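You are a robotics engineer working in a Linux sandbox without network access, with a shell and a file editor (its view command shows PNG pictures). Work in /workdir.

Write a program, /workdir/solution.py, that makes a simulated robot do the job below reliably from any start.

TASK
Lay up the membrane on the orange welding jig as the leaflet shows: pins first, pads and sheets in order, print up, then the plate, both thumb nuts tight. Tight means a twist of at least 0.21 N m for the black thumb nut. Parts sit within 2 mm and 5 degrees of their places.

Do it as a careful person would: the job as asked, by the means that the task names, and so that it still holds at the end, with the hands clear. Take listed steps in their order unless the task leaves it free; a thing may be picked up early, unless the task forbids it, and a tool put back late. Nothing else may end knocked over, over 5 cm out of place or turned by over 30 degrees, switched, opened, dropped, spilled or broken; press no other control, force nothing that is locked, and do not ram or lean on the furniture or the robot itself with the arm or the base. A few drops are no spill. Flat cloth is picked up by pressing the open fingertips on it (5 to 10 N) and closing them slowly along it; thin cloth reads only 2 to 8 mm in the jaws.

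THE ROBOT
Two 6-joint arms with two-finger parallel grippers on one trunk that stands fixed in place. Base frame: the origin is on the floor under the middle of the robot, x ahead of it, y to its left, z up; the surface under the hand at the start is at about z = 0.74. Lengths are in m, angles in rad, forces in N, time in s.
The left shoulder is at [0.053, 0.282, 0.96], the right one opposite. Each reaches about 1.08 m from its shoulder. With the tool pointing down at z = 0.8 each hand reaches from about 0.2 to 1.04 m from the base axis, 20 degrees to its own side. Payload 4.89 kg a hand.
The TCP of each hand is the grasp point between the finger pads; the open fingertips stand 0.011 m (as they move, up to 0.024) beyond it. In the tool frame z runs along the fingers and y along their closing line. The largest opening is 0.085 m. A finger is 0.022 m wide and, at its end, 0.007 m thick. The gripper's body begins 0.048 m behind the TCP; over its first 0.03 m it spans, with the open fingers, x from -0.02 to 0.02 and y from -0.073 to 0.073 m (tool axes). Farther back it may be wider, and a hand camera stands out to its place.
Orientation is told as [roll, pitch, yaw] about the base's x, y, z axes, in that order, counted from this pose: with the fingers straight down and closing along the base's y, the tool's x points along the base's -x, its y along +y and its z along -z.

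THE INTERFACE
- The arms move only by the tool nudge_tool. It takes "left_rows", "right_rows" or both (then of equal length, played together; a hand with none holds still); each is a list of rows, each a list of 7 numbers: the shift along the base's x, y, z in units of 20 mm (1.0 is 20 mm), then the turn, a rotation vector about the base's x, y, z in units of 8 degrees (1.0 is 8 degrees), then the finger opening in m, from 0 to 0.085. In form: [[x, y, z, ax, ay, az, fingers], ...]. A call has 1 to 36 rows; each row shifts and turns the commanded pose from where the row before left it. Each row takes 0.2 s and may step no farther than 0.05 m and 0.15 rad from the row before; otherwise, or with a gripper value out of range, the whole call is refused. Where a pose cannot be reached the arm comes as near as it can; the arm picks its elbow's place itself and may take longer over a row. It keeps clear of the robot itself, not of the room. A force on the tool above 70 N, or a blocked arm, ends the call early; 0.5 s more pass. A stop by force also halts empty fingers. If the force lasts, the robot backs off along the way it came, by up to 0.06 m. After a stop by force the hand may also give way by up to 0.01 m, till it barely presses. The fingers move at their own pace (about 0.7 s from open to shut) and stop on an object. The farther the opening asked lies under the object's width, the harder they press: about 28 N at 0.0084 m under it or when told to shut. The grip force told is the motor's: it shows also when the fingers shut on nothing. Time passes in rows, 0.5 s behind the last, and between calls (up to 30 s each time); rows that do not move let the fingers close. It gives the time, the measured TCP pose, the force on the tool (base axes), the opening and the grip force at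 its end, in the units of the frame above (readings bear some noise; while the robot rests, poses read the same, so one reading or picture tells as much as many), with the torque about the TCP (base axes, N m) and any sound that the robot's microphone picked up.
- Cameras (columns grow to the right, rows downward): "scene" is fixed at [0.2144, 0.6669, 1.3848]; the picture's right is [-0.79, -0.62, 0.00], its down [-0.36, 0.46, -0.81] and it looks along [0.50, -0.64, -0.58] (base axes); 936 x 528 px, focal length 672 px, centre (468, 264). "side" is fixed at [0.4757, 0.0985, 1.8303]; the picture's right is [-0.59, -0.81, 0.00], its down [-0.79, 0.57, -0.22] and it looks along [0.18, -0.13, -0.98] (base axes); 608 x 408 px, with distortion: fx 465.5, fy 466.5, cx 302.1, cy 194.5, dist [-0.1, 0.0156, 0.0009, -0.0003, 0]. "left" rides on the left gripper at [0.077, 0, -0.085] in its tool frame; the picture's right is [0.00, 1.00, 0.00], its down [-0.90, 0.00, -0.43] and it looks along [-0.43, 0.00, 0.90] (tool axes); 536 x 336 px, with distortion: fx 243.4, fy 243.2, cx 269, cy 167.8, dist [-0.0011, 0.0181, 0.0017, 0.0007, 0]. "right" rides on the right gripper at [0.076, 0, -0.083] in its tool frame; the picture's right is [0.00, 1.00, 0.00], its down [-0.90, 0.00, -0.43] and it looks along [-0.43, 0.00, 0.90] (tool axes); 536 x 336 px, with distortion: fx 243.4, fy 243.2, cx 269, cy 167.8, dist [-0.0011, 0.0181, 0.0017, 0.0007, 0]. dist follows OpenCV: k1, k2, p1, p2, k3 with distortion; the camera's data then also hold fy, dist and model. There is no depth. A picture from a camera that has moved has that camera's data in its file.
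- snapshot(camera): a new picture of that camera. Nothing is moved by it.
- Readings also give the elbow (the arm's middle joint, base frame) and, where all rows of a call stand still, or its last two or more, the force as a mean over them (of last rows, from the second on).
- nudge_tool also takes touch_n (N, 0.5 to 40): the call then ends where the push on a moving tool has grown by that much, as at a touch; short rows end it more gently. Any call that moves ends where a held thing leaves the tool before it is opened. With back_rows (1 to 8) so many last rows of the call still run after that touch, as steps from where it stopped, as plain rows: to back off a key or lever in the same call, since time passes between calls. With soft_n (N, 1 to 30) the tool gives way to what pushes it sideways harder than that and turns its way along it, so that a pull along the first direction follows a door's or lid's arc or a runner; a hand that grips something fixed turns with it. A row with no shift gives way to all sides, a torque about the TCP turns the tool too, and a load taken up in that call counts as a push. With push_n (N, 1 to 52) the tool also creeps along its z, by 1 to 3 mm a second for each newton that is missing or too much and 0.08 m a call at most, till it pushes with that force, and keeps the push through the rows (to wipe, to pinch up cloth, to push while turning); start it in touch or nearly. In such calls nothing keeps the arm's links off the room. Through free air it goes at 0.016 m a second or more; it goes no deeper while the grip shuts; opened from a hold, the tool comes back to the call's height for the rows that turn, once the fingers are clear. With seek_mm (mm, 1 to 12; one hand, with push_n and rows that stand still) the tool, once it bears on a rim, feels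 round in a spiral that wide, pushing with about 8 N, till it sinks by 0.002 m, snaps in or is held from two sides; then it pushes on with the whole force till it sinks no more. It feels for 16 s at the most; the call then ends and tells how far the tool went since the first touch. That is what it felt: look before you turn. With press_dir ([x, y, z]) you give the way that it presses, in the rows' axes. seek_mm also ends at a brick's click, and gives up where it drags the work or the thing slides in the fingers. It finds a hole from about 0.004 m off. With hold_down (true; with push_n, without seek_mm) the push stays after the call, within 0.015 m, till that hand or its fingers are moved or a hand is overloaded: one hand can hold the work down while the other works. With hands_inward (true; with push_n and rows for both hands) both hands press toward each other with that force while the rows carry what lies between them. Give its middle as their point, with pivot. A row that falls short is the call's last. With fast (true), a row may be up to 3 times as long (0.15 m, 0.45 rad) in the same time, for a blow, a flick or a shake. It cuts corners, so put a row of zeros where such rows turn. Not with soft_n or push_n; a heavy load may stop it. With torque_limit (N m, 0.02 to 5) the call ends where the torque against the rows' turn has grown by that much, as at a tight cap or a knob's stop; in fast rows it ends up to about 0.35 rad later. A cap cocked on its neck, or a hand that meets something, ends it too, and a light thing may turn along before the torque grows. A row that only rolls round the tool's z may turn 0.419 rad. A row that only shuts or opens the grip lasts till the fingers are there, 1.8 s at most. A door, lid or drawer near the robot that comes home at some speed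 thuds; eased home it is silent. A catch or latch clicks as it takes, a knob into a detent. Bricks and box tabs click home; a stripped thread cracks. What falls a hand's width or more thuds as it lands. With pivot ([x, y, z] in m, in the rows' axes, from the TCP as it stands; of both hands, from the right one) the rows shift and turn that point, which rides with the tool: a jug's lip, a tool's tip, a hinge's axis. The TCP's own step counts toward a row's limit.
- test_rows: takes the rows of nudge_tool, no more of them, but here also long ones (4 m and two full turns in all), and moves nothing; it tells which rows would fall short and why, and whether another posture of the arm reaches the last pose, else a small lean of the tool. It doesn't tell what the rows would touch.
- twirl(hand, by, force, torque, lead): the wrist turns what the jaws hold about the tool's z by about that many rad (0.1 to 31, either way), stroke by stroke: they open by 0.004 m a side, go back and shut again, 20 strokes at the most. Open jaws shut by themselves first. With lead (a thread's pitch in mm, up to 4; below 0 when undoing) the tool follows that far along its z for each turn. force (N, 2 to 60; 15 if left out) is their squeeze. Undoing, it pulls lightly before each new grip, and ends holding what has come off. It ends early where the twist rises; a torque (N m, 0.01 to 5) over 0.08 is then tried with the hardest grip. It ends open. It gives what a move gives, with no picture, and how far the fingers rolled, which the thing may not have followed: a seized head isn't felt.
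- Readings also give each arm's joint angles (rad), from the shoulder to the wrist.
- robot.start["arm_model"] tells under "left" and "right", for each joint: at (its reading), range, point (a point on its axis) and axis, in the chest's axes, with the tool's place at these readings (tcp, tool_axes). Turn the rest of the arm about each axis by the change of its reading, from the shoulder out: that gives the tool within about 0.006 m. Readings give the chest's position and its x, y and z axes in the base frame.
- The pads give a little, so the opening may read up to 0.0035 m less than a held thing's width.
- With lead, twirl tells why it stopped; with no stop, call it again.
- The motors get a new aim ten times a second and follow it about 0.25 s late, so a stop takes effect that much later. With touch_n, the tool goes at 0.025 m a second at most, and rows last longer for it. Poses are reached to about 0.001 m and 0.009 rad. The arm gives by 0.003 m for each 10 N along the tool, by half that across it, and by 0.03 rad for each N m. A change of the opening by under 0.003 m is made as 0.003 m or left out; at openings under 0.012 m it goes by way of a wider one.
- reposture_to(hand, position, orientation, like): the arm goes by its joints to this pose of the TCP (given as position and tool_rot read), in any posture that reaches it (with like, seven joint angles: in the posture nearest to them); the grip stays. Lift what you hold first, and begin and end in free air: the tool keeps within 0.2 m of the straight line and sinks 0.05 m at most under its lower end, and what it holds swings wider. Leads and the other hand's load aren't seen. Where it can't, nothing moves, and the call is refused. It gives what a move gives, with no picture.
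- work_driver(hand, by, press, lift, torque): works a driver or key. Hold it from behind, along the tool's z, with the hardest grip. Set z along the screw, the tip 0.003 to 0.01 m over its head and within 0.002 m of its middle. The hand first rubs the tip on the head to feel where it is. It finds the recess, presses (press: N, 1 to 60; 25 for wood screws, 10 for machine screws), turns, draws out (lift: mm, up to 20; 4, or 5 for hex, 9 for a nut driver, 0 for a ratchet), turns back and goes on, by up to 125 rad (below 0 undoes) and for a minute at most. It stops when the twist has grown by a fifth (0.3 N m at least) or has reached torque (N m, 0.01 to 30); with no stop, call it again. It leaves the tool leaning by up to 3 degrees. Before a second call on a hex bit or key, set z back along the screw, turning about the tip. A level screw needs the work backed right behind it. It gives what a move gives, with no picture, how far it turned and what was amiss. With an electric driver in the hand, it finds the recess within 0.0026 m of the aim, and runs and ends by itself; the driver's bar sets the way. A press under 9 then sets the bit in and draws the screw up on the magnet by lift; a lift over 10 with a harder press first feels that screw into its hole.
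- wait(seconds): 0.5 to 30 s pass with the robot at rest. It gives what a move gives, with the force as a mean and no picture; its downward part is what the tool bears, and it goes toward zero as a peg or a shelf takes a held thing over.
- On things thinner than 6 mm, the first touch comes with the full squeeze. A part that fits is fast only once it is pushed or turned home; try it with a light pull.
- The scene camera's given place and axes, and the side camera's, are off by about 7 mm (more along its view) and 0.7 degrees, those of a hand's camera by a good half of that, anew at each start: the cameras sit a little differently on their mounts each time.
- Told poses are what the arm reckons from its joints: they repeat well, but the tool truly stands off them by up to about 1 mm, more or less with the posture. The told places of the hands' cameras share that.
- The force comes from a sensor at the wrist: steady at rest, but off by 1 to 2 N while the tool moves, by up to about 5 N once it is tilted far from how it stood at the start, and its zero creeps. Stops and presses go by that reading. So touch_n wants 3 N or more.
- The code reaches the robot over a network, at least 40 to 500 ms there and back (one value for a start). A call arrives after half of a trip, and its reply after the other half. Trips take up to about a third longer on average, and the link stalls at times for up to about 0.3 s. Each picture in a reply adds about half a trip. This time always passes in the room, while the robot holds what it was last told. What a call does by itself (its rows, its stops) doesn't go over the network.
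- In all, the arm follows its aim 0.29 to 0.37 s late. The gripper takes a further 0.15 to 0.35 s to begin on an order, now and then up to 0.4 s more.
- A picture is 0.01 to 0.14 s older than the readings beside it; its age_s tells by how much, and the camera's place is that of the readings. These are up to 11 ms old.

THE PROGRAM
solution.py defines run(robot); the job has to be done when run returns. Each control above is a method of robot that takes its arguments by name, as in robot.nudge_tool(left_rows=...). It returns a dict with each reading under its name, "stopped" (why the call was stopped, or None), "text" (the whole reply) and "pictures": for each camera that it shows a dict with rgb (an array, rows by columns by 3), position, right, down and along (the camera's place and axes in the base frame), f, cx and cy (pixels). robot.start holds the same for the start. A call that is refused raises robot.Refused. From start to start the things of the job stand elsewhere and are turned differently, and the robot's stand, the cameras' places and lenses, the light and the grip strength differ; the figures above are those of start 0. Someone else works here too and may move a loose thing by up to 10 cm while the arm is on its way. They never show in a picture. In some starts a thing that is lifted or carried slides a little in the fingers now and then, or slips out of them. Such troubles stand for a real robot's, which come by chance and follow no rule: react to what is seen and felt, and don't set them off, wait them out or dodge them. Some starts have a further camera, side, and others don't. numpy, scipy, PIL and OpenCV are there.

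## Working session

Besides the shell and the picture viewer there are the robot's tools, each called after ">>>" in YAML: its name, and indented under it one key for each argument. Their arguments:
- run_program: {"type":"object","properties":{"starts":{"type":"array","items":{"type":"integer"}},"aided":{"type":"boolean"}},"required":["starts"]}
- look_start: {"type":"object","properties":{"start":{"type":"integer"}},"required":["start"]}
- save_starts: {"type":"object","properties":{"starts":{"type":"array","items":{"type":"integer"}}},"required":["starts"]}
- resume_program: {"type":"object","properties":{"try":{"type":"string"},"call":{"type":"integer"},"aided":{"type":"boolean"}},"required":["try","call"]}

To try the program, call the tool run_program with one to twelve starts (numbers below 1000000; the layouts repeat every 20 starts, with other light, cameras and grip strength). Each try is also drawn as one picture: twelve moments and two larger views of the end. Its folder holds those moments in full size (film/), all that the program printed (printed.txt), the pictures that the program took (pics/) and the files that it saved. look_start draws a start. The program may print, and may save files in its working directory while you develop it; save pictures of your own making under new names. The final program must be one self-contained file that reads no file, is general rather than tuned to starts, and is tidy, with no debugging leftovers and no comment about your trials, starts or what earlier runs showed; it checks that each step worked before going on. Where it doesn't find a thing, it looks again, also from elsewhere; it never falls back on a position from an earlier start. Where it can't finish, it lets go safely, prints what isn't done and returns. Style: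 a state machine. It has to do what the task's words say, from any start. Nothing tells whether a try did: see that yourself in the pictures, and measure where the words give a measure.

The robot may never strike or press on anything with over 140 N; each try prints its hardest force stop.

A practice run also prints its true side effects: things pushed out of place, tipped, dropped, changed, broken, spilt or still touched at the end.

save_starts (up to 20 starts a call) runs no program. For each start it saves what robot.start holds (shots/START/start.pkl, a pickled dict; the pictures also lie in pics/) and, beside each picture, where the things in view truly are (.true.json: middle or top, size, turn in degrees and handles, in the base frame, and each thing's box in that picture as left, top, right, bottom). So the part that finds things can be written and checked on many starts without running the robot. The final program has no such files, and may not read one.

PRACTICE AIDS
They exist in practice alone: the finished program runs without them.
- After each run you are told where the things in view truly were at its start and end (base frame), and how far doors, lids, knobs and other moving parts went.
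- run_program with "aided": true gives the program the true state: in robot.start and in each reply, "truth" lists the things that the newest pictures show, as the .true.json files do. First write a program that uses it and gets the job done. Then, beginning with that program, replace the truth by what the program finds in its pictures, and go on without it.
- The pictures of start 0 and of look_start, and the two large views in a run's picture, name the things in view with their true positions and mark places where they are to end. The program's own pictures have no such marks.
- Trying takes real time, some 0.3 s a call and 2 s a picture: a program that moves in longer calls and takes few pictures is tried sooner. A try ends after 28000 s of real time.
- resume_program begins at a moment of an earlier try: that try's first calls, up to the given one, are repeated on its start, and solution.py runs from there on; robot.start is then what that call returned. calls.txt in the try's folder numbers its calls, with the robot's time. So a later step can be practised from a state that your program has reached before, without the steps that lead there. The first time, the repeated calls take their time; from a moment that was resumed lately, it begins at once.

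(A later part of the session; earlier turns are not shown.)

View /workdir/tmp/scenes0.jpg

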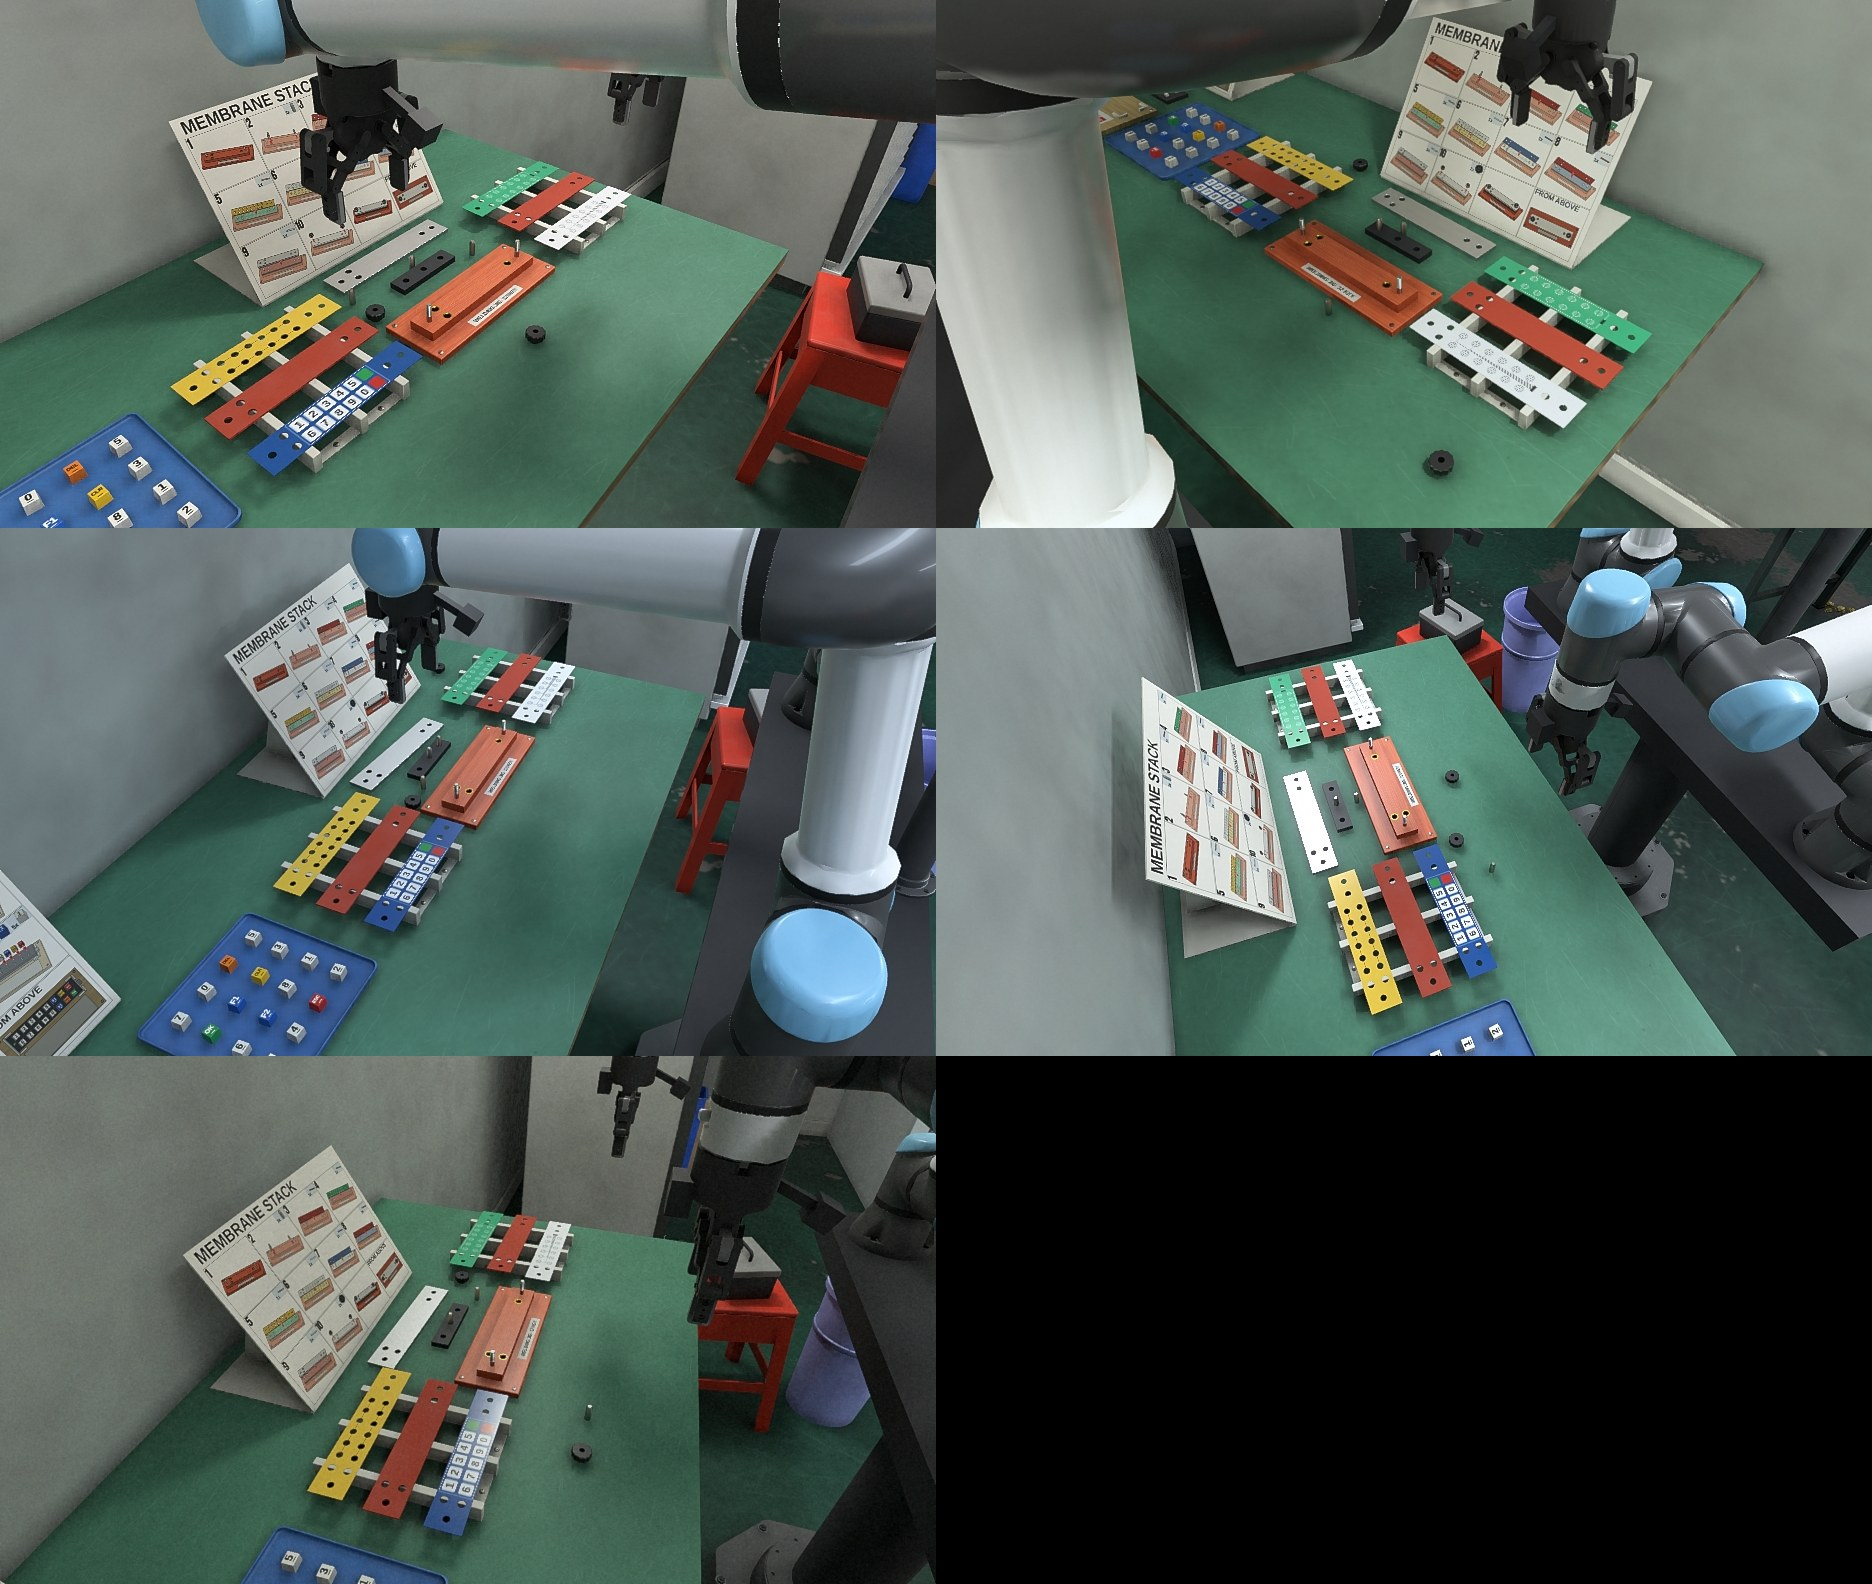

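>>> look_start:
  start: 11

```text
time_s: 0.0
left_position: [0.5242, 0.1997, 1.0621]
left_tool_rot: [0.002, -0.002, -0.002]
left_wrist_force: [0.0, 0.0, 0.0]
left_wrist_torque: [0.0, 0.0, 0.0]
left_gripper_width: 0.085
left_gripper_force: 0.1
left_joint angles: [0.18, 0.03, 0.0, 1.749, 1.778, 1.573, 0.178]
left_elbow: [0.0709, 0.4109, 1.3852]
right_position: [0.6652, -0.2908, 1.019]
right_tool_rot: [0.0, 0.0, 0.0]
right_wrist_force: [0.0, 0.0, 0.0]
right_wrist_torque: [0.0, 0.0, 0.0]
right_gripper_width: 0.085
right_gripper_force: 0.1
right_joint angles: [-0.007, 0.302, 0.0, 1.539, 1.841, 1.571, -0.009]
right_elbow: [0.186, -0.414, 1.366]
chest position: [0.0001, 0.0, 0.96]
chest axes: [[1.0, -0.0002, 0.0], [0.0002, 1.0, 0.0], [0.0, 0.0, 1.0]]
pictures: runs/002_start11/pics/000_scene.png, runs/002_start11/pics/000_right.png, runs/002_start11/pics/000_left.png, runs/002_start11/pics/000_side.png
```

View /workdir/runs/002_start11/pics/000_scene.png

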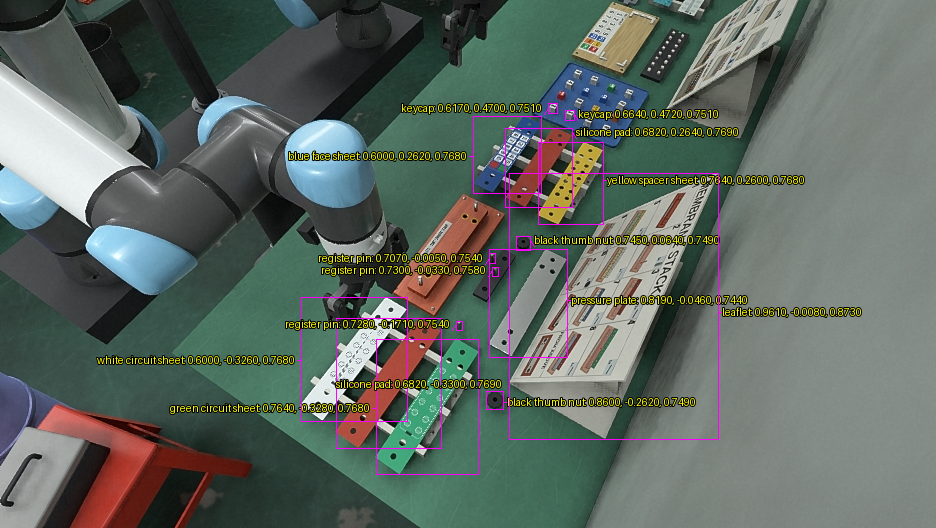

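```bash
cd /workdir; ls -R runs | head -30; python3 -c "
import json,glob
for f in sorted(glob.glob('shots/11/pics/*.true.json')):
    for t in json.load(open(f))['things']:
        if t['name']=='leaflet': print(f,t)
import pickle
for s in range(20):
    st=pickle.load(open(f'shots/{s}/start.pkl','rb'))
    print(s,[(c,p['rgb'].shape[:2],p['f'],p['cx'],p['cy'],p.get('dist')) for c,p in st['pictures'].items() if c in('left','right')])
    print('   ',[(c,p['rgb'].shape[:2],p['f'],p['position'],p.get('dist')) for c,p in st['pictures'].items() if c not in('left','right')])
"
```

```text
runs:
002_start11

runs/002_start11:
pics

runs/002_start11/pics:
000_left.json
000_left.png
000_right.json
000_right.png
000_scene.json
000_scene.png
000_side.json
000_side.png
shots/11/pics/000_left.true.json {'name': 'leaflet', 'centre': [0.961, -0.008, 0.873], 'size': [0.42, 0.193, 0.265], 'yaw': -90.0, 'tilt': 0, 'foot_top_z': [0.74, 1.005], 'box': [66, 257, 267, 340]}
shots/11/pics/000_right.true.json {'name': 'leaflet', 'centre': [0.961, -0.008, 0.873], 'size': [0.42, 0.193, 0.265], 'yaw': -90.0, 'tilt': 0, 'foot_top_z': [0.74, 1.005], 'box': [303, 215, 555, 345]}
shots/11/pics/000_scene.true.json {'name': 'leaflet', 'centre': [0.961, -0.008, 0.873], 'size': [0.42, 0.193, 0.265], 'yaw': -90.0, 'tilt': 0, 'foot_top_z': [0.74, 1.005], 'box': [509, 173, 718, 439]}
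shots/11/pics/000_side.true.json {'name': 'leaflet', 'centre': [0.961, -0.008, 0.873], 'size': [0.42, 0.193, 0.265], 'yaw': -90.0, 'tilt': 0, 'foot_top_z': [0.74, 1.005], 'box': [218, -27, 428, 121]}
0 [('right', (336, 536), 243.4, 269.0, 167.8, array([-0.0011,  0.0181,  0.0017,  0.0007,  0.    ])), ('left', (336, 536), 243.4, 269.0, 167.8, array([-0.0011,  0.0181,  0.0017,  0.0007,  0.    ]))]
    [('scene', (528, 936), 671.8, array([0.2144, 0.6669, 1.3848]), None), ('side', (408, 608), 465.5, array([0.4757, 0.0985, 1.8303]), array([-0.1   ,  0.0156,  0.0009, -0.0003,  0.    ]))]
1 [('right', (336, 536), 243.4, 269.0, 167.8, array([-0.0011,  0.0181,  0.0017,  0.0007,  0.    ])), ('left', (336, 536), 243.4, 269.0, 167.8, array([-0.0011,  0.0181,  0.0017,  0.0007,  0.    ]))]
    [('scene', (528, 936), 679.2, array([ 0.0354, -0.6097,  1.4236]), None), ('side', (408, 608), 450.0, array([ 0.3321, -0.0759,  1.8442]), array([-0.1   ,  0.0156,  0.0009, -0.0003,  0.    ]))]
2 [('right', (336, 536), 243.4, 269.0, 167.8, array([-0.0011,  0.0181,  0.0017,  0.0007,  0.    ])), ('left', (336, 536), 243.4, 269.0, 167.8, array([-0.0011,  0.0181,  0.0017,  0.0007,  0.    ]))]
    [('scene', (528, 936), 725.3, array([0.1863, 0.9618, 1.6012]), None), ('side', (408, 608), 436.9, array([ 0.4021, -0.131 ,  1.8249]), array([-0.1   ,  0.0156,  0.0009, -0.0003,  0.    ]))]
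3 [('right', (336, 536), 243.4, 269.0, 167.8, array([-0.0011,  0.0181,  0.0017,  0.0007,  0.    ])), ('left', (336, 536), 243.4, 269.0, 167.8, array([-0.0011,  0.0181,  0.0017,  0.0007,  0.    ]))]
    [('scene', (528, 936), 502.4, array([0.9539, 0.5933, 1.5894]), None), ('side', (408, 608), 518.7, array([ 0.5415, -0.0217,  1.8364]), array([-0.1   ,  0.0156,  0.0009, -0.0003,  0.    ]))]
4 [('right', (336, 536), 243.4, 269.0, 167.8, array([-0.0011,  0.0181,  0.0017,  0.0007,  0.    ])), ('left', (336, 536), 243.4, 269.0, 167.8, array([-0.0011,  0.0181,  0.0017,  0.0007,  0.    ]))]
    [('scene', (528, 936), 564.6, array([0.5975, 0.8529, 1.4019]), None), ('side', (408, 608), 441.9, array([0.5507, 0.2721, 1.8143]), array([-0.1   ,  0.0156,  0.0009, -0.0003,  0.    ]))]
5 [('right', (336, 536), 243.4, 269.0, 167.8, array([-0.0011,  0.0181,  0.0017,  0.0007,  0.    ])), ('left', (336, 536), 243.4, 269.0, 167.8, array([-0.0011,  0.0181,  0.0017,  0.0007,  0.    ]))]
    [('scene', (528, 936), 552.2, array([ 0.4552, -0.59  ,  1.4617]), None), ('side', (408, 608), 509.6, array([ 0.4466, -0.0312,  1.7669]), array([-0.1   ,  0.0156,  0.0009, -0.0003,  0.    ]))]
6 [('right', (336, 536), 243.4, 269.0, 167.8, array([-0.0011,  0.0181,  0.0017,  0.0007,  0.    ])), ('left', (336, 536), 243.4, 269.0, 167.8, array([-0.0011,  0.0181,  0.0017,  0.0007,  0.    ]))]
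    [('scene', (528, 936), 587.7, array([ 0.4594, -0.5023,  1.6755]), None), ('side', (408, 608), 518.7, array([0.4412, 0.0525, 2.1679]), array([-0.1   ,  0.0156,  0.0009, -0.0003,  0.    ]))]
7 [('right', (336, 536), 243.4, 269.0, 167.8, array([-0.0011,  0.0181,  0.0017,  0.0007,  0.    ])), ('left', (336, 536), 243.4, 269.0, 167.8, array([-0.0011,  0.0181,  0.0017,  0.0007,  0.    ]))]
    [('scene', (528, 936), 692.4, array([0.833 , 0.823 , 1.9088]), None), ('side', (408, 608), 518.7, array([-0.0382, -0.9312,  1.4325]), array([-0.1   ,  0.0156,  0.0009, -0.0003,  0.    ]))]
8 [('right', (336, 536), 243.4, 269.0, 167.8, array([-0.0011,  0.0181,  0.0017,  0.0007,  0.    ])), ('left', (336, 536), 243.4, 269.0, 167.8, array([-0.0011,  0.0181,  0.0017,  0.0007,  0.    ]))]
    [('scene', (528, 936), 510.9, array([ 0.9503, -0.6771,  1.5055]), None), ('side', (408, 608), 518.7, array([-0.0642, -0.6212,  1.1909]), array([-0.1   ,  0.0156,  0.0009, -0.0003,  0.    ]))]
9 [('right', (336, 536), 243.4, 269.0, 167.8, array([-0.0011,  0.0181,  0.0017,  0.0007,  0.    ])), ('left', (336, 536), 243.4, 269.0, 167.8, array([-0.0011,  0.0181,  0.0017,  0.0007,  0.    ]))]
    [('scene', (528, 936), 564.3, array([0.6054, 0.8587, 1.3923]), None), ('side', (408, 608), 518.7, array([0.3468, 0.0628, 2.1419]), array([-0.1   ,  0.0156,  0.0009, -0.0003,  0.    ]))]
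10 [('right', (336, 536), 243.4, 269.0, 167.8, array([-0.0011,  0.0181,  0.0017,  0.0007,  0.    ])), ('left', (336, 536), 243.4, 269.0, 167.8, array([-0.0011,  0.0181,  0.0017,  0.0007,  0.    ]))]
    [('scene', (528, 936), 577.8, array([0.5003, 0.8842, 1.3891]), None), ('side', (408, 608), 480.7, array([0.7048, 0.0492, 1.8566]), array([-0.1   ,  0.0156,  0.0009, -0.0003,  0.    ]))]
11 [('right', (336, 536), 243.4, 269.0, 167.8, array([-0.0011,  0.0181,  0.0017,  0.0007,  0.    ])), ('left', (336, 536), 243.4, 269.0, 167.8, array([-0.0011,  0.0181,  0.0017,  0.0007,  0.    ]))]
    [('scene', (528, 936), 499.5, array([ 0.9403, -0.5026,  1.6599]), None), ('side', (408, 608), 500.8, array([ 0.2711, -0.0826,  1.7893]), array([-0.1   ,  0.0156,  0.0009, -0.0003,  0.    ]))]
12 [('right', (336, 536), 243.4, 269.0, 167.8, array([-0.0011,  0.0181,  0.0017,  0.0007,  0.    ])), ('left', (336, 536), 243.4, 269.0, 167.8, array([-0.0011,  0.0181,  0.0017,  0.0007,  0.    ]))]
    [('scene', (528, 936), 595.2, array([0.4092, 0.7941, 1.393 ]), None), ('side', (408, 608), 491.4, array([0.2701, 0.0946, 1.7884]), array([-0.1   ,  0.0156,  0.0009, -0.0003,  0.    ]))]
13 [('right', (336, 536), 243.4, 269.0, 167.8, array([-0.0011,  0.0181,  0.0017,  0.0007,  0.    ])), ('left', (336, 536), 243.4, 269.0, 167.8, array([-0.0011,  0.0181,  0.0017,  0.0007,  0.    ]))]
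    [('scene', (528, 936), 540.2, array([0.823 , 0.8938, 1.4416]), None), ('side', (408, 608), 440.2, array([0.4582, 0.0415, 1.877 ]), array([-0.1   ,  0.0156,  0.0009, -0.0003,  0.    ]))]
14 [('right', (336, 536), 243.4, 269.0, 167.8, array([-0.0011,  0.0181,  0.0017,  0.0007,  0.    ])), ('left', (336, 536), 243.4, 269.0, 167.8, array([-0.0011,  0.0181,  0.0017,  0.0007,  0.    ]))]
    [('scene', (528, 936), 536.0, array([ 0.4451, -0.5992,  1.6212]), None), ('side', (408, 608), 518.7, array([ 0.4189, -0.0358,  1.8169]), array([-0.1   ,  0.0156,  0.0009, -0.0003,  0.    ]))]
15 [('right', (336, 536), 243.4, 269.0, 167.8, array([-0.0011,  0.0181,  0.0017,  0.0007,  0.    ])), ('left', (336, 536), 243.4, 269.0, 167.8, array([-0.0011,  0.0181,  0.0017,  0.0007,  0.    ]))]
    [('scene', (528, 936), 641.6, array([0.4679, 0.8332, 1.4258]), None), ('side', (408, 608), 518.7, array([0.4129, 0.1127, 1.827 ]), array([-0.1   ,  0.0156,  0.0009, -0.0003,  0.    ]))]
16 [('right', (336, 536), 243.4, 269.0, 167.8, array([-0.0011,  0.0181,  0.0017,  0.0007,  0.    ])), ('left', (336, 536), 243.4, 269.0, 167.8, array([-0.0011,  0.0181,  0.0017,  0.0007,  0.    ]))]
    [('scene', (528, 936), 558.6, array([ 0.4832, -0.637 ,  1.4413]), None), ('side', (408, 608), 444.9, array([0.4932, 0.0599, 1.8421]), array([-0.1   ,  0.0156,  0.0009, -0.0003,  0.    ]))]
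17 [('right', (336, 536), 243.4, 269.0, 167.8, array([-0.0011,  0.0181,  0.0017,  0.0007,  0.    ])), ('left', (336, 536), 243.4, 269.0, 167.8, array([-0.0011,  0.0181,  0.0017,  0.0007,  0.    ]))]
    [('scene', (528, 936), 518.5, array([0.8617, 0.657 , 1.4993]), None), ('side', (408, 608), 518.7, array([ 0.4149, -0.0077,  1.8405]), array([-0.1   ,  0.0156,  0.0009, -0.0003,  0.    ]))]
18 [('right', (336, 536), 243.4, 269.0, 167.8, array([-0.0011,  0.0181,  0.0017,  0.0007,  0.    ])), ('left', (336, 536), 243.4, 269.0, 167.8, array([-0.0011,  0.0181,  0.0017,  0.0007,  0.    ]))]
    [('scene', (528, 936), 493.1, array([ 0.8432, -0.516 ,  1.5841]), None), ('side', (408, 608), 490.4, array([0.4906, 0.0443, 1.8406]), array([-0.1   ,  0.0156,  0.0009, -0.0003,  0.    ]))]
19 [('right', (336, 536), 243.4, 269.0, 167.8, array([-0.0011,  0.0181,  0.0017,  0.0007,  0.    ])), ('left', (336, 536), 243.4, 269.0, 167.8, array([-0.0011,  0.0181,  0.0017,  0.0007,  0.    ]))]
    [('scene', (528, 936), 516.7, array([0.529 , 0.6704, 1.6564]), None), ('side', (408, 608), 435.0, array([ 0.43  , -0.0863,  1.7945]), array([-0.1   ,  0.0156,  0.0009, -0.0003,  0.    ]))]
```

```bash
cd /workdir; python3 -c "
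from PIL import Image
W=Image.new('RGB',(936+608,528*2))
for i,s in enumerate([5,16]):
    W.paste(Image.open(f'shots/{s}/pics/000_scene.png'),(0,i*528))
    W.paste(Image.open(f'shots/{s}/pics/000_side.png'),(936,i*528))
W.save('tmp/a.jpg',quality=90)
import json,glob
for s in range(20):
  for f in sorted(glob.glob(f'shots/{s}/pics/*.true.json')):
    for t in json.load(open(f))['things']:
        if s==5 and 'nut' in t['name']: print(f,t)
"
```

```text
shots/5/pics/000_left.true.json {'name': 'black thumb nut', 'centre': [1.097, 0.223, 0.749], 'size': [0.03, 0.03, 0.017], 'yaw': 18.0, 'tilt': 0, 'foot_top_z': [0.74, 0.757], 'box': [177, 300, 192, 314]}
shots/5/pics/000_left.true.json {'name': 'black thumb nut', 'centre': [0.579, -0.139, 0.749], 'size': [0.03, 0.03, 0.017], 'yaw': 151.0, 'tilt': 0, 'foot_top_z': [0.74, 0.757]}
shots/5/pics/000_right.true.json {'name': 'black thumb nut', 'centre': [1.097, 0.223, 0.749], 'size': [0.03, 0.03, 0.017], 'yaw': 18.0, 'tilt': 0, 'foot_top_z': [0.74, 0.757]}
shots/5/pics/000_right.true.json {'name': 'black thumb nut', 'centre': [0.579, -0.139, 0.749], 'size': [0.03, 0.03, 0.017], 'yaw': 151.0, 'tilt': 0, 'foot_top_z': [0.74, 0.757], 'box': [286, 120, 302, 137]}
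shots/5/pics/000_scene.true.json {'name': 'black thumb nut', 'centre': [1.097, 0.223, 0.749], 'size': [0.03, 0.03, 0.017], 'yaw': 18.0, 'tilt': 0, 'foot_top_z': [0.74, 0.757]}
shots/5/pics/000_scene.true.json {'name': 'black thumb nut', 'centre': [0.579, -0.139, 0.749], 'size': [0.03, 0.03, 0.017], 'yaw': 151.0, 'tilt': 0, 'foot_top_z': [0.74, 0.757], 'box': [374, 400, 395, 421]}
shots/5/pics/000_side.true.json {'name': 'black thumb nut', 'centre': [1.097, 0.223, 0.749], 'size': [0.03, 0.03, 0.017], 'yaw': 18.0, 'tilt': 0, 'foot_top_z': [0.74, 0.757], 'box': [292, 50, 306, 63]}
shots/5/pics/000_side.true.json {'name': 'black thumb nut', 'centre': [0.579, -0.139, 0.749], 'size': [0.03, 0.03, 0.017], 'yaw': 151.0, 'tilt': 0, 'foot_top_z': [0.74, 0.757], 'box': [367, 320, 383, 337]}
```

View /workdir/tmp/a.jpg

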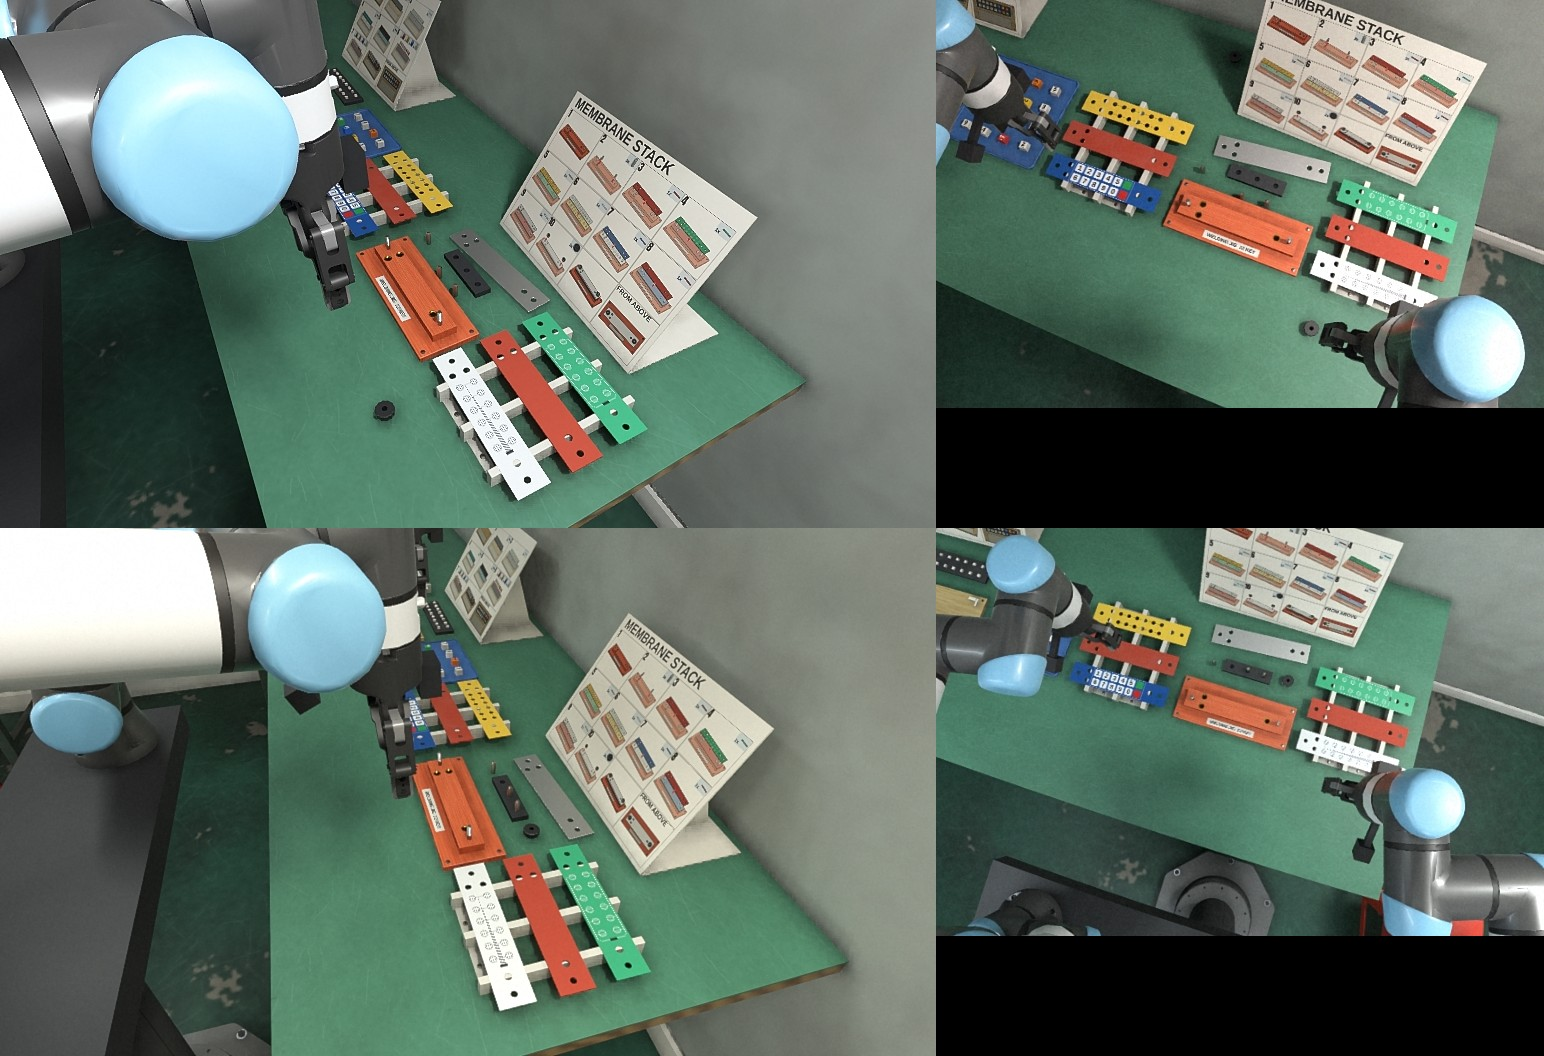

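```bash
cd /workdir; mkdir -p dev; cat > dev/lib0.py <<'EOF'
import numpy as np, cv2, pickle, time
from scipy.spatial.transform import Rotation as Rot
R0=np.diag([-1.,1.,-1.])
def rpy(r=0,p=0,y=0): return Rot.from_euler('xyz',[r,p,y]).as_matrix()@R0
class Bot:
    def __init__(s,robot):
        s.r=robot; s.last=robot.start; s.open={h:min(0.085,robot.start[h+'_gripper_width']) for h in('left','right')}; s.shots=[]
    def pos(s,h): return np.array(s.last[h+'_position'])
    def rot(s,h): return rpy(*s.last[h+'_tool_rot'])
    def note(s,h,tag=''):
        L=s.last
        print(tag,'t',L['time_s'],'p',L[h+'_position'],'r',L[h+'_tool_rot'],'F',L[h+'_wrist_force'],'T',L[h+'_wrist_torque'],'w',L[h+'_gripper_width'],L[h+'_gripper_force'],'stop',L['stopped'],list(L.get('pictures',{})))
    def go(s,h,p=None,R=None,w=None,step=0.03,hold=0,**kw):
        p0,Ra=s.pos(h),s.rot(h)
        d=np.zeros(3) if p is None else np.array(p)-p0
        rv=np.zeros(3) if R is None else Rot.from_matrix(R@Ra.T).as_rotvec()
        if w is not None: s.open[h]=w
        n=int(max(1,np.ceil(np.linalg.norm(d)/step),np.ceil(np.linalg.norm(rv)/0.13)))
        rows=[list(d/n/0.02)+list(rv/n/np.radians(8))+[s.open[h]]]*n+[[0]*6+[s.open[h]]]*hold
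        rows=[[float(x) for x in r] for r in rows]
        for i in range(0,len(rows),36):
            s.last=s.r.nudge_tool(**{h+'_rows':rows[i:i+36]},**kw)
            if s.last['stopped']: break
        return s.last
    def snap(s,c,tag=''):
        o=s.r.snapshot(camera=c)
        pic=o['pictures'][c]
        rec=dict(pic); rec['tag']=tag; rec['cam']=c
        src=o if 'left_position' in o else s.last
        if c in('left','right'): rec['tcp']=np.array(src[c+'_position']); rec['rot']=src[c+'_tool_rot']; rec['w']=src[c+'_gripper_width']
        s.shots.append(rec); return pic
    def dump(s): pickle.dump(s.shots,open('shots.pkl','wb'))
EOF
cat > dev/e1.py <<'EOF'
def run(robot):
    b=Bot(robot)
    t=time.time()
    b.go('right',[0.5,-0.45,1.05]); b.note('right'); print(b.last['text']); print(time.time()-t); print(b.last.keys())
    b.go('left',[0.74,0.04,0.93],rpy(0,-0.6,0)); b.note('left'); b.snap('left','leaf'); print(time.time()-t)
    o=robot.snapshot(camera='scene'); print(o['text'],o.keys())
    for y in (0.14,0.04,-0.06):
        b.go('left',[0.84,y,0.96],rpy(0,-0.6,0)); b.note('left'); b.snap('left','leaf')
    for y in (-0.06,0.04,0.14):
        b.go('left',[0.79,y,0.86],rpy(0,-0.6,0)); b.note('left'); b.snap('left','leaf')
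    b.go('left',[0.62,0.14,0.92],rpy()); 
    for p in ([0.58,0.017,0.88],[0.58,0.11,0.82],[0.58,-0.08,0.82],[0.68,0.04,0.81],[0.488,-0.024,0.81],[0.55,0.312,0.83],[0.632,0.312,0.83],[0.714,0.312,0.83],[0.80,0.245,0.83]):
        b.go('left',p,rpy()); b.note('left'); b.snap('left','x')
    b.go('left',[0.632,0.312,0.95],rpy(0,0,0))
    b.go('left',[0.632,0.312,0.84],rpy(0,0,-1.57)); b.note('left'); b.snap('left','x')
    b.dump()
EOF
cat dev/lib0.py dev/e1.py > solution.py
```

```text
(no output)
```

>>> run_program:
  starts: [1]

```text
start 1: the program ran to its end; ended at 57 s after 38 calls; force stops 0; side effects: none; picture: runs/003_start1/film.png
truly, at the start (base frame, m): silicone pad middle [0.632, 0.314, 0.769], turned -89.0 degrees; green circuit sheet middle [0.714, -0.278, 0.768], turned -91.0 degrees; yellow spacer sheet middle [0.714, 0.31, 0.768], turned -89.0 degrees; white circuit sheet middle [0.55, -0.276, 0.768], turned -91.0 degrees; blue face sheet middle [0.55, 0.312, 0.768], turned -89.0 degrees; silicone pad middle [0.632, -0.28, 0.769], turned -91.0 degrees; pressure plate middle [0.76, 0.015, 0.744], turned -92.0 degrees; register pin middle [0.68, 0.059, 0.758], turned -90.0 degrees; register pin middle [0.702, 0.025, 0.754], turned 26.0 degrees; register pin middle [0.488, -0.024, 0.754], turned -21.0 degrees; black thumb nut middle [0.805, 0.235, 0.749], turned 113.0 degrees; black thumb nut middle [0.399, -0.318, 0.749], turned -126.0 degrees; keycap middle [0.614, 0.522, 0.751], turned -91.0 degrees; keycap middle [0.567, 0.52, 0.751], turned -85.0 degrees; keycap middle [0.665, 0.523, 0.751], turned -88.0 degrees; keycap middle [0.713, 0.521, 0.751], turned -88.0 degrees
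truly, at the end (base frame, m): silicone pad middle [0.632, 0.314, 0.769], turned -89.0 degrees; green circuit sheet middle [0.714, -0.278, 0.768], turned -91.0 degrees; yellow spacer sheet middle [0.714, 0.31, 0.768], turned -89.0 degrees; white circuit sheet middle [0.55, -0.276, 0.768], turned -91.0 degrees; blue face sheet middle [0.55, 0.312, 0.768], turned -89.0 degrees; silicone pad middle [0.632, -0.28, 0.769], turned -91.0 degrees; pressure plate middle [0.76, 0.015, 0.744], turned -92.0 degrees; register pin middle [0.68, 0.059, 0.758], turned -90.0 degrees; register pin middle [0.702, 0.025, 0.754], turned 26.0 degrees; register pin middle [0.488, -0.024, 0.754], turned -21.0 degrees; black thumb nut middle [0.805, 0.235, 0.749], turned 113.0 degrees; black thumb nut middle [0.399, -0.318, 0.749], turned -126.0 degrees; keycap middle [0.614, 0.522, 0.751], turned -91.0 degrees; keycap middle [0.665, 0.523, 0.751], turned -88.0 degrees; keycap middle [0.567, 0.52, 0.751], turned -85.0 degrees; keycap middle [0.713, 0.521, 0.751], turned -88.0 degrees
t_joint angles', 'left_elbow', 'right_position', 'right_tool_rot', 'right_wrist_force', 'right_wrist_torque', 'right_gripper_width', 'right_gripper_force', 'right_joint angles', 'right_elbow', "right joints allow a turn about the tool's z of", 'chest position', 'chest axes', 'pictures'])
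 t 5.4 p [0.7403, 0.0391, 0.9309] r [0.003, -0.602, -0.002] F [1.1, 0.5, -0.4] T [-0.1, 0.11, 0.01] w 0.0853 0.2 stop None []
3.417490005493164
taken dict_keys(['stopped', 'text', 'taken', 'pictures'])
 t 8.6 p [0.8398, 0.1411, 0.9593] r [0.0, -0.599, 0.0] F [0.4, -0.6, 0.5] T [0.03, 0.1, 0.13] w 0.0853 0.1 stop None []
 t 11.1 p [0.8391, 0.0396, 0.9599] r [0.002, -0.601, 0.0] F [1.0, 0.2, -0.3] T [-0.06, 0.1, 0.03] w 0.0853 0.1 stop None []
 t 13.6 p [0.8402, -0.0599, 0.9599] r [0.002, -0.601, 0.0] F [0.2, 0.1, 0.1] T [-0.06, 0.06, 0.04] w 0.0853 0.0 stop None []
 t 16.1 p [0.7906, -0.0599, 0.8605] r [-0.009, -0.597, 0.005] F [0.9, -0.2, -0.2] T [0.01, 0.11, 0.08] w 0.0853 0.0 stop None []
 t 18.6 p [0.79, 0.04, 0.8597] r [0.002, -0.602, -0.002] F [0.5, -0.6, 0.2] T [0.02, 0.08, 0.11] w 0.0853 0.1 stop None []
 t 21.1 p [0.7896, 0.1398, 0.8604] r [0.002, -0.602, -0.002] F [0.7, 0.1, 0.1] T [-0.06, 0.09, 0.05] w 0.0853 0.0 stop None []
 t 26.0 p [0.5808, 0.0162, 0.8799] r [-0.002, 0.004, 0.005] F [0.5, -0.3, -0.4] T [0.03, 0.09, 0.03] w 0.0853 0.0 stop None []
 t 28.5 p [0.58, 0.1109, 0.8203] r [-0.001, 0.0, -0.004] F [0.3, -1.2, 0.6] T [0.17, 0.04, 0.03] w 0.0853 0.2 stop None []
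 t 31.8 p [0.5799, -0.0811, 0.8201] r [0.003, 0.0, 0.003] F [-0.1, -0.3, 0.0] T [0.05, 0.01, 0.01] w 0.0853 0.0 stop None []
 t 34.6 p [0.6802, 0.0406, 0.8095] r [0.0, 0.003, -0.004] F [0.2, -0.8, 0.9] T [0.12, 0.01, 0.01] w 0.0853 0.1 stop None []
 t 37.7 p [0.4877, -0.0241, 0.8106] r [0.002, -0.005, 0.007] F [0.7, -0.4, 0.0] T [0.05, 0.11, 0.01] w 0.0853 0.0 stop None []
 t 41.8 p [0.5498, 0.3118, 0.8295] r [-0.005, -0.002, -0.003] F [0.2, -0.4, -0.5] T [0.06, 0.03, 0.02] w 0.0853 0.1 stop None []
 t 44.1 p [0.6323, 0.3115, 0.8302] r [0.003, 0.009, -0.003] F [-0.6, -0.5, -0.2] T [0.07, -0.09, 0.02] w 0.0853 0.0 stop None []
 t 46.4 p [0.7139, 0.3128, 0.8298] r [-0.002, 0.004, 0.005] F [0.3, -0.3, 0.1] T [0.02, 0.04, 0.02] w 0.0853 0.1 stop None []
 t 48.9 p [0.7997, 0.2443, 0.8299] r [0.0, -0.005, -0.003] F [-0.5, -0.6, 0.6] T [0.08, -0.04, 0.03] w 0.0853 0.1 stop None []
 t 55.9 p [0.6321, 0.3119, 0.8406] r [0.0, 0.003, -1.571] F [0.8, -1.0, 0.6] T [0.13, 0.13, 0.03] w 0.0853 0.1 stop None []
```

```bash
cd /workdir; ls runs/003_start1 runs/003_start1/pics | grep -v json | tr '\n' ' '; head -30 runs/003_start1/printed.txt | cut -c1-300; head -8 runs/003_start1/calls.txt | cut -c1-250
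cat > dev/mont.py <<'EOF'
import pickle,sys,numpy as np,cv2
def mont(ims,cols,scale,out):
    ims=[cv2.resize(i,None,fx=scale,fy=scale,interpolation=cv2.INTER_CUBIC if scale>1 else cv2.INTER_AREA) for i in ims]
    h=max(i.shape[0] for i in ims); w=max(i.shape[1] for i in ims)
    rows=(len(ims)+cols-1)//cols
    M=np.zeros((h*rows,w*cols,3),np.uint8)
    for k,i in enumerate(ims): M[k//cols*h:k//cols*h+i.shape[0],k%cols*w:k%cols*w+i.shape[1]]=i
    cv2.imwrite(out,M[...,::-1],[cv2.IMWRITE_JPEG_QUALITY,92])
if __name__=='__main__':
    S=pickle.load(open(sys.argv[1]+'/shots.pkl','rb'))
    idx=eval(sys.argv[2]); rot=len(sys.argv)>5
    mont([S[i]['rgb'][::-1,::-1].copy() if rot else S[i]['rgb'] for i in idx],int(sys.argv[3]),float(sys.argv[4]),'tmp/a.jpg')
EOF
python3 dev/mont.py runs/003_start1 "[0,2,4,6]" 2 1.6 r
```

```text
runs/003_start1: calls.txt film film.png pics printed.txt shots.pkl solution.py  runs/003_start1/pics: 000_left.png 000_right.png 000_scene.png 000_side.png 004_left.png 005_scene.png 007_left.png 009_left.png 012_left.png 014_left.png 017_left.png 019_left.png 023_left.png 025_left.png 028_left.png 030_left.png 033_left.png 035_left.png 038_left.png 040_left.png 042_left.png 047_left.png  t 2.3 p [0.5003, -0.4506, 1.0496] r [0.002, -0.002, -0.004] F [0.2, 0.4, 0.1] T [-0.07, 0.0, -0.02] w 0.0853 0.1 stop None []
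time_s: 2.3
left_position: [0.621, 0.2786, 1.0294]
left_tool_rot: [0.0, 0.0, -0.002]
left_wrist_force: [-0.2, -0.2, 0.4]
left_wrist_torque: [0.04, -0.02, 0.02]
left_gripper_width: 0.0853
left_gripper_force: 0.1
left_joint angles: [0.012, 0.202, 0.0, 1.641, 1.843, 1.571, 0.012]
left_elbow: [0.1449, 0.4119, 1.3761]
right_position: [0.5003, -0.4506, 1.0496]
right_tool_rot: [0.002, -0.002, -0.004]
right_wrist_force: [0.2, 0.4, 0.1]
right_wrist_torque: [-0.07, 0.0, -0.02]
right_gripper_width: 0.0853
right_gripper_force: 0.1
right_joint angles: [-0.379, -0.145, 0.0, 1.944, 1.801, 1.569, -0.375]
right_elbow: [0.0051, -0.391, 1.381]
right joints allow a turn about the tool's z of: [3.316, -2.618]
chest position: [-0.0, 0.0001, 0.9599]
chest axes: [[1.0, -0.0001, 0.0], [0.0001, 1.0, 0.0], [0.0, 0.0, 1.0]]
1.1855714321136475
dict_keys(['stopped', 'text', 'time_s', 'left_position', 'left_tool_rot', 'left_wrist_force', 'left_wrist_torque', 'left_gripper_width', 'left_gripper_force', 'left_joint angles', 'left_elbow', 'right_position', 'right_tool_rot', 'right_wrist_force', 'right_wrist_torque', 'right_gripper_width', 'rig
 t 5.4 p [0.7403, 0.0391, 0.9309] r [0.003, -0.602, -0.002] F [1.1, 0.5, -0.4] T [-0.1, 0.11, 0.01] w 0.0853 0.2 stop None []
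3.417490005493164
taken dict_keys(['stopped', 'text', 'taken', 'pictures'])
 t 8.6 p [0.8398, 0.1411, 0.9593] r [0.0, -0.599, 0.0] F [0.4, -0.6, 0.5] T [0.03, 0.1, 0.13] w 0.0853 0.1 stop None []
 t 11.1 p [0.8391, 0.0396, 0.9599] r [0.002, -0.601, 0.0] F [1.0, 0.2, -0.3] T [-0.06, 0.1, 0.03] w 0.0853 0.1 stop None []
 t 13.6 p [0.8402, -0.0599, 0.9599] r [0.002, -0.601, 0.0] F [0.2, 0.1, 0.1] T [-0.06, 0.06, 0.04] w 0.0853 0.0 stop None []
 t 16.1 p [0.7906, -0.0599, 0.8605] r [-0.009, -0.597, 0.005] F [0.9, -0.2, -0.2] T [0.01, 0.11, 0.08] w 0.0853 0.0 stop None []
1 2.3 s nudge_tool
2 5.4 s nudge_tool
3 5.8 s snapshot
4 6.4 s snapshot
5 8.6 s nudge_tool
6 9.1 s snapshot
7 11.1 s nudge_tool
8 11.6 s snapshot
```

View /workdir/tmp/a.jpg

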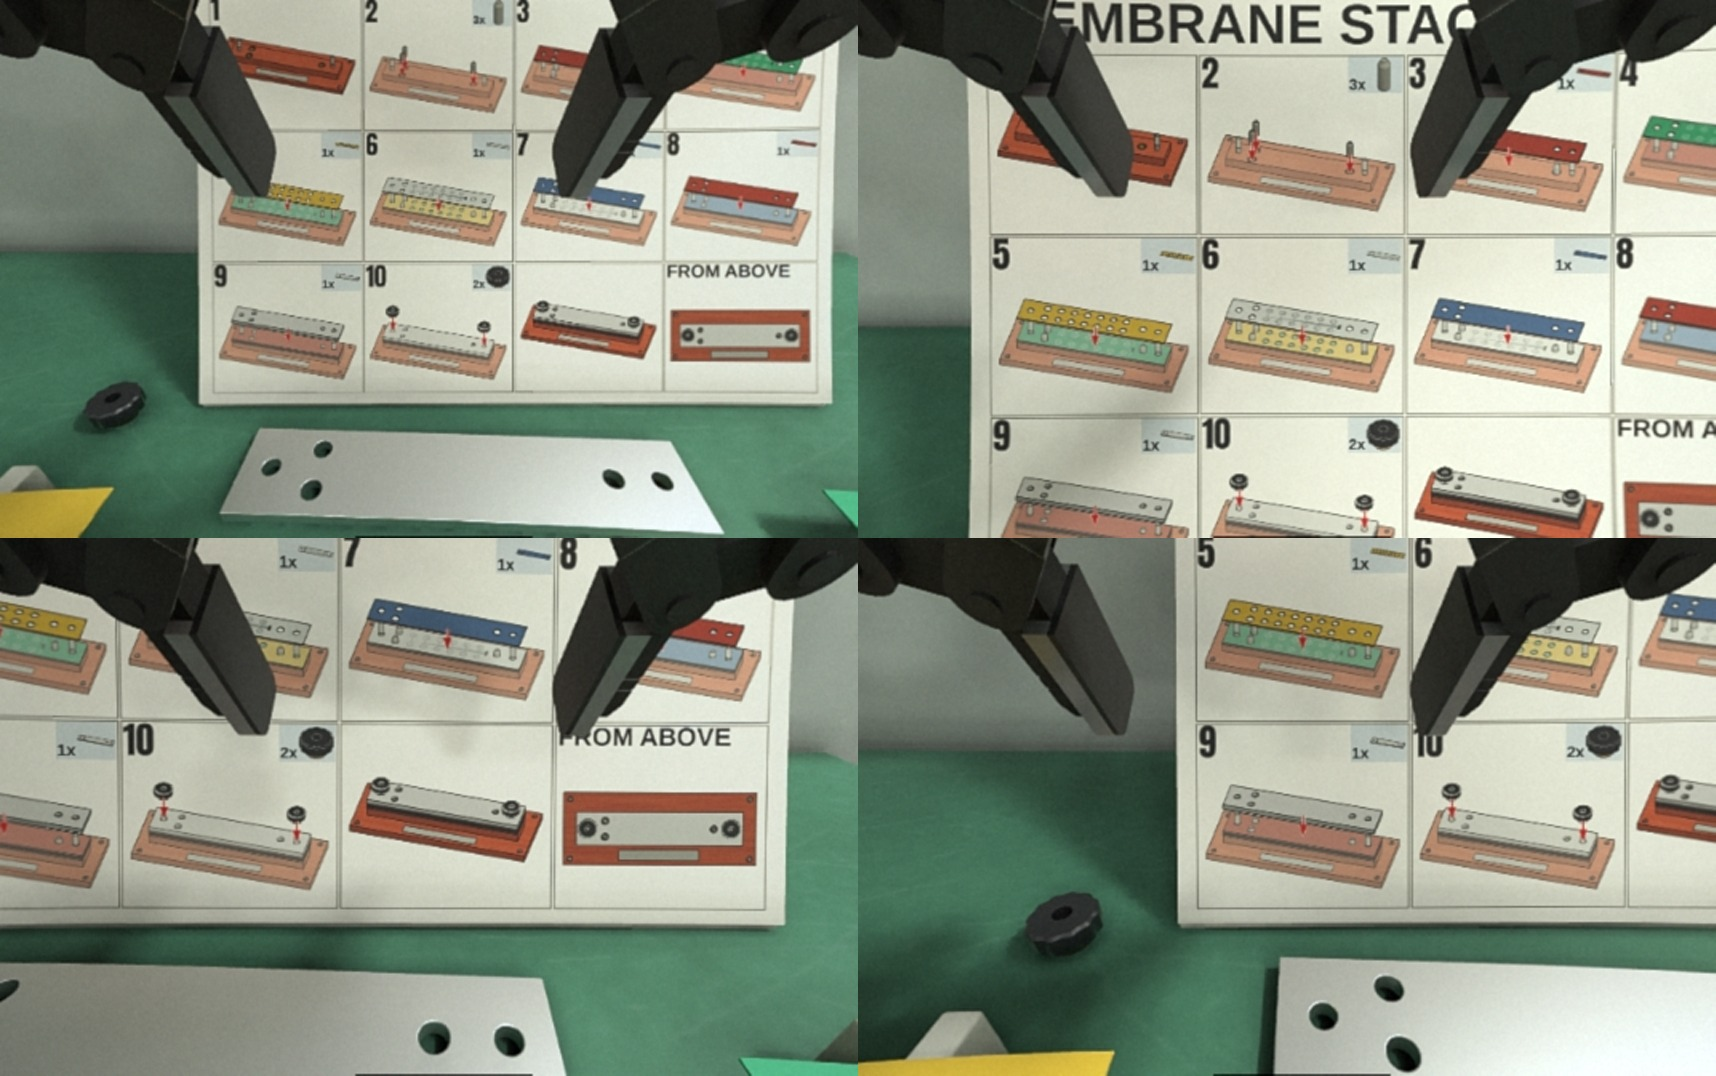

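```bash
cd /workdir; python3 dev/mont.py runs/003_start1 "[7,8,9,10,11,15]" 2 1.6 r;
```

```text
(no output)
```

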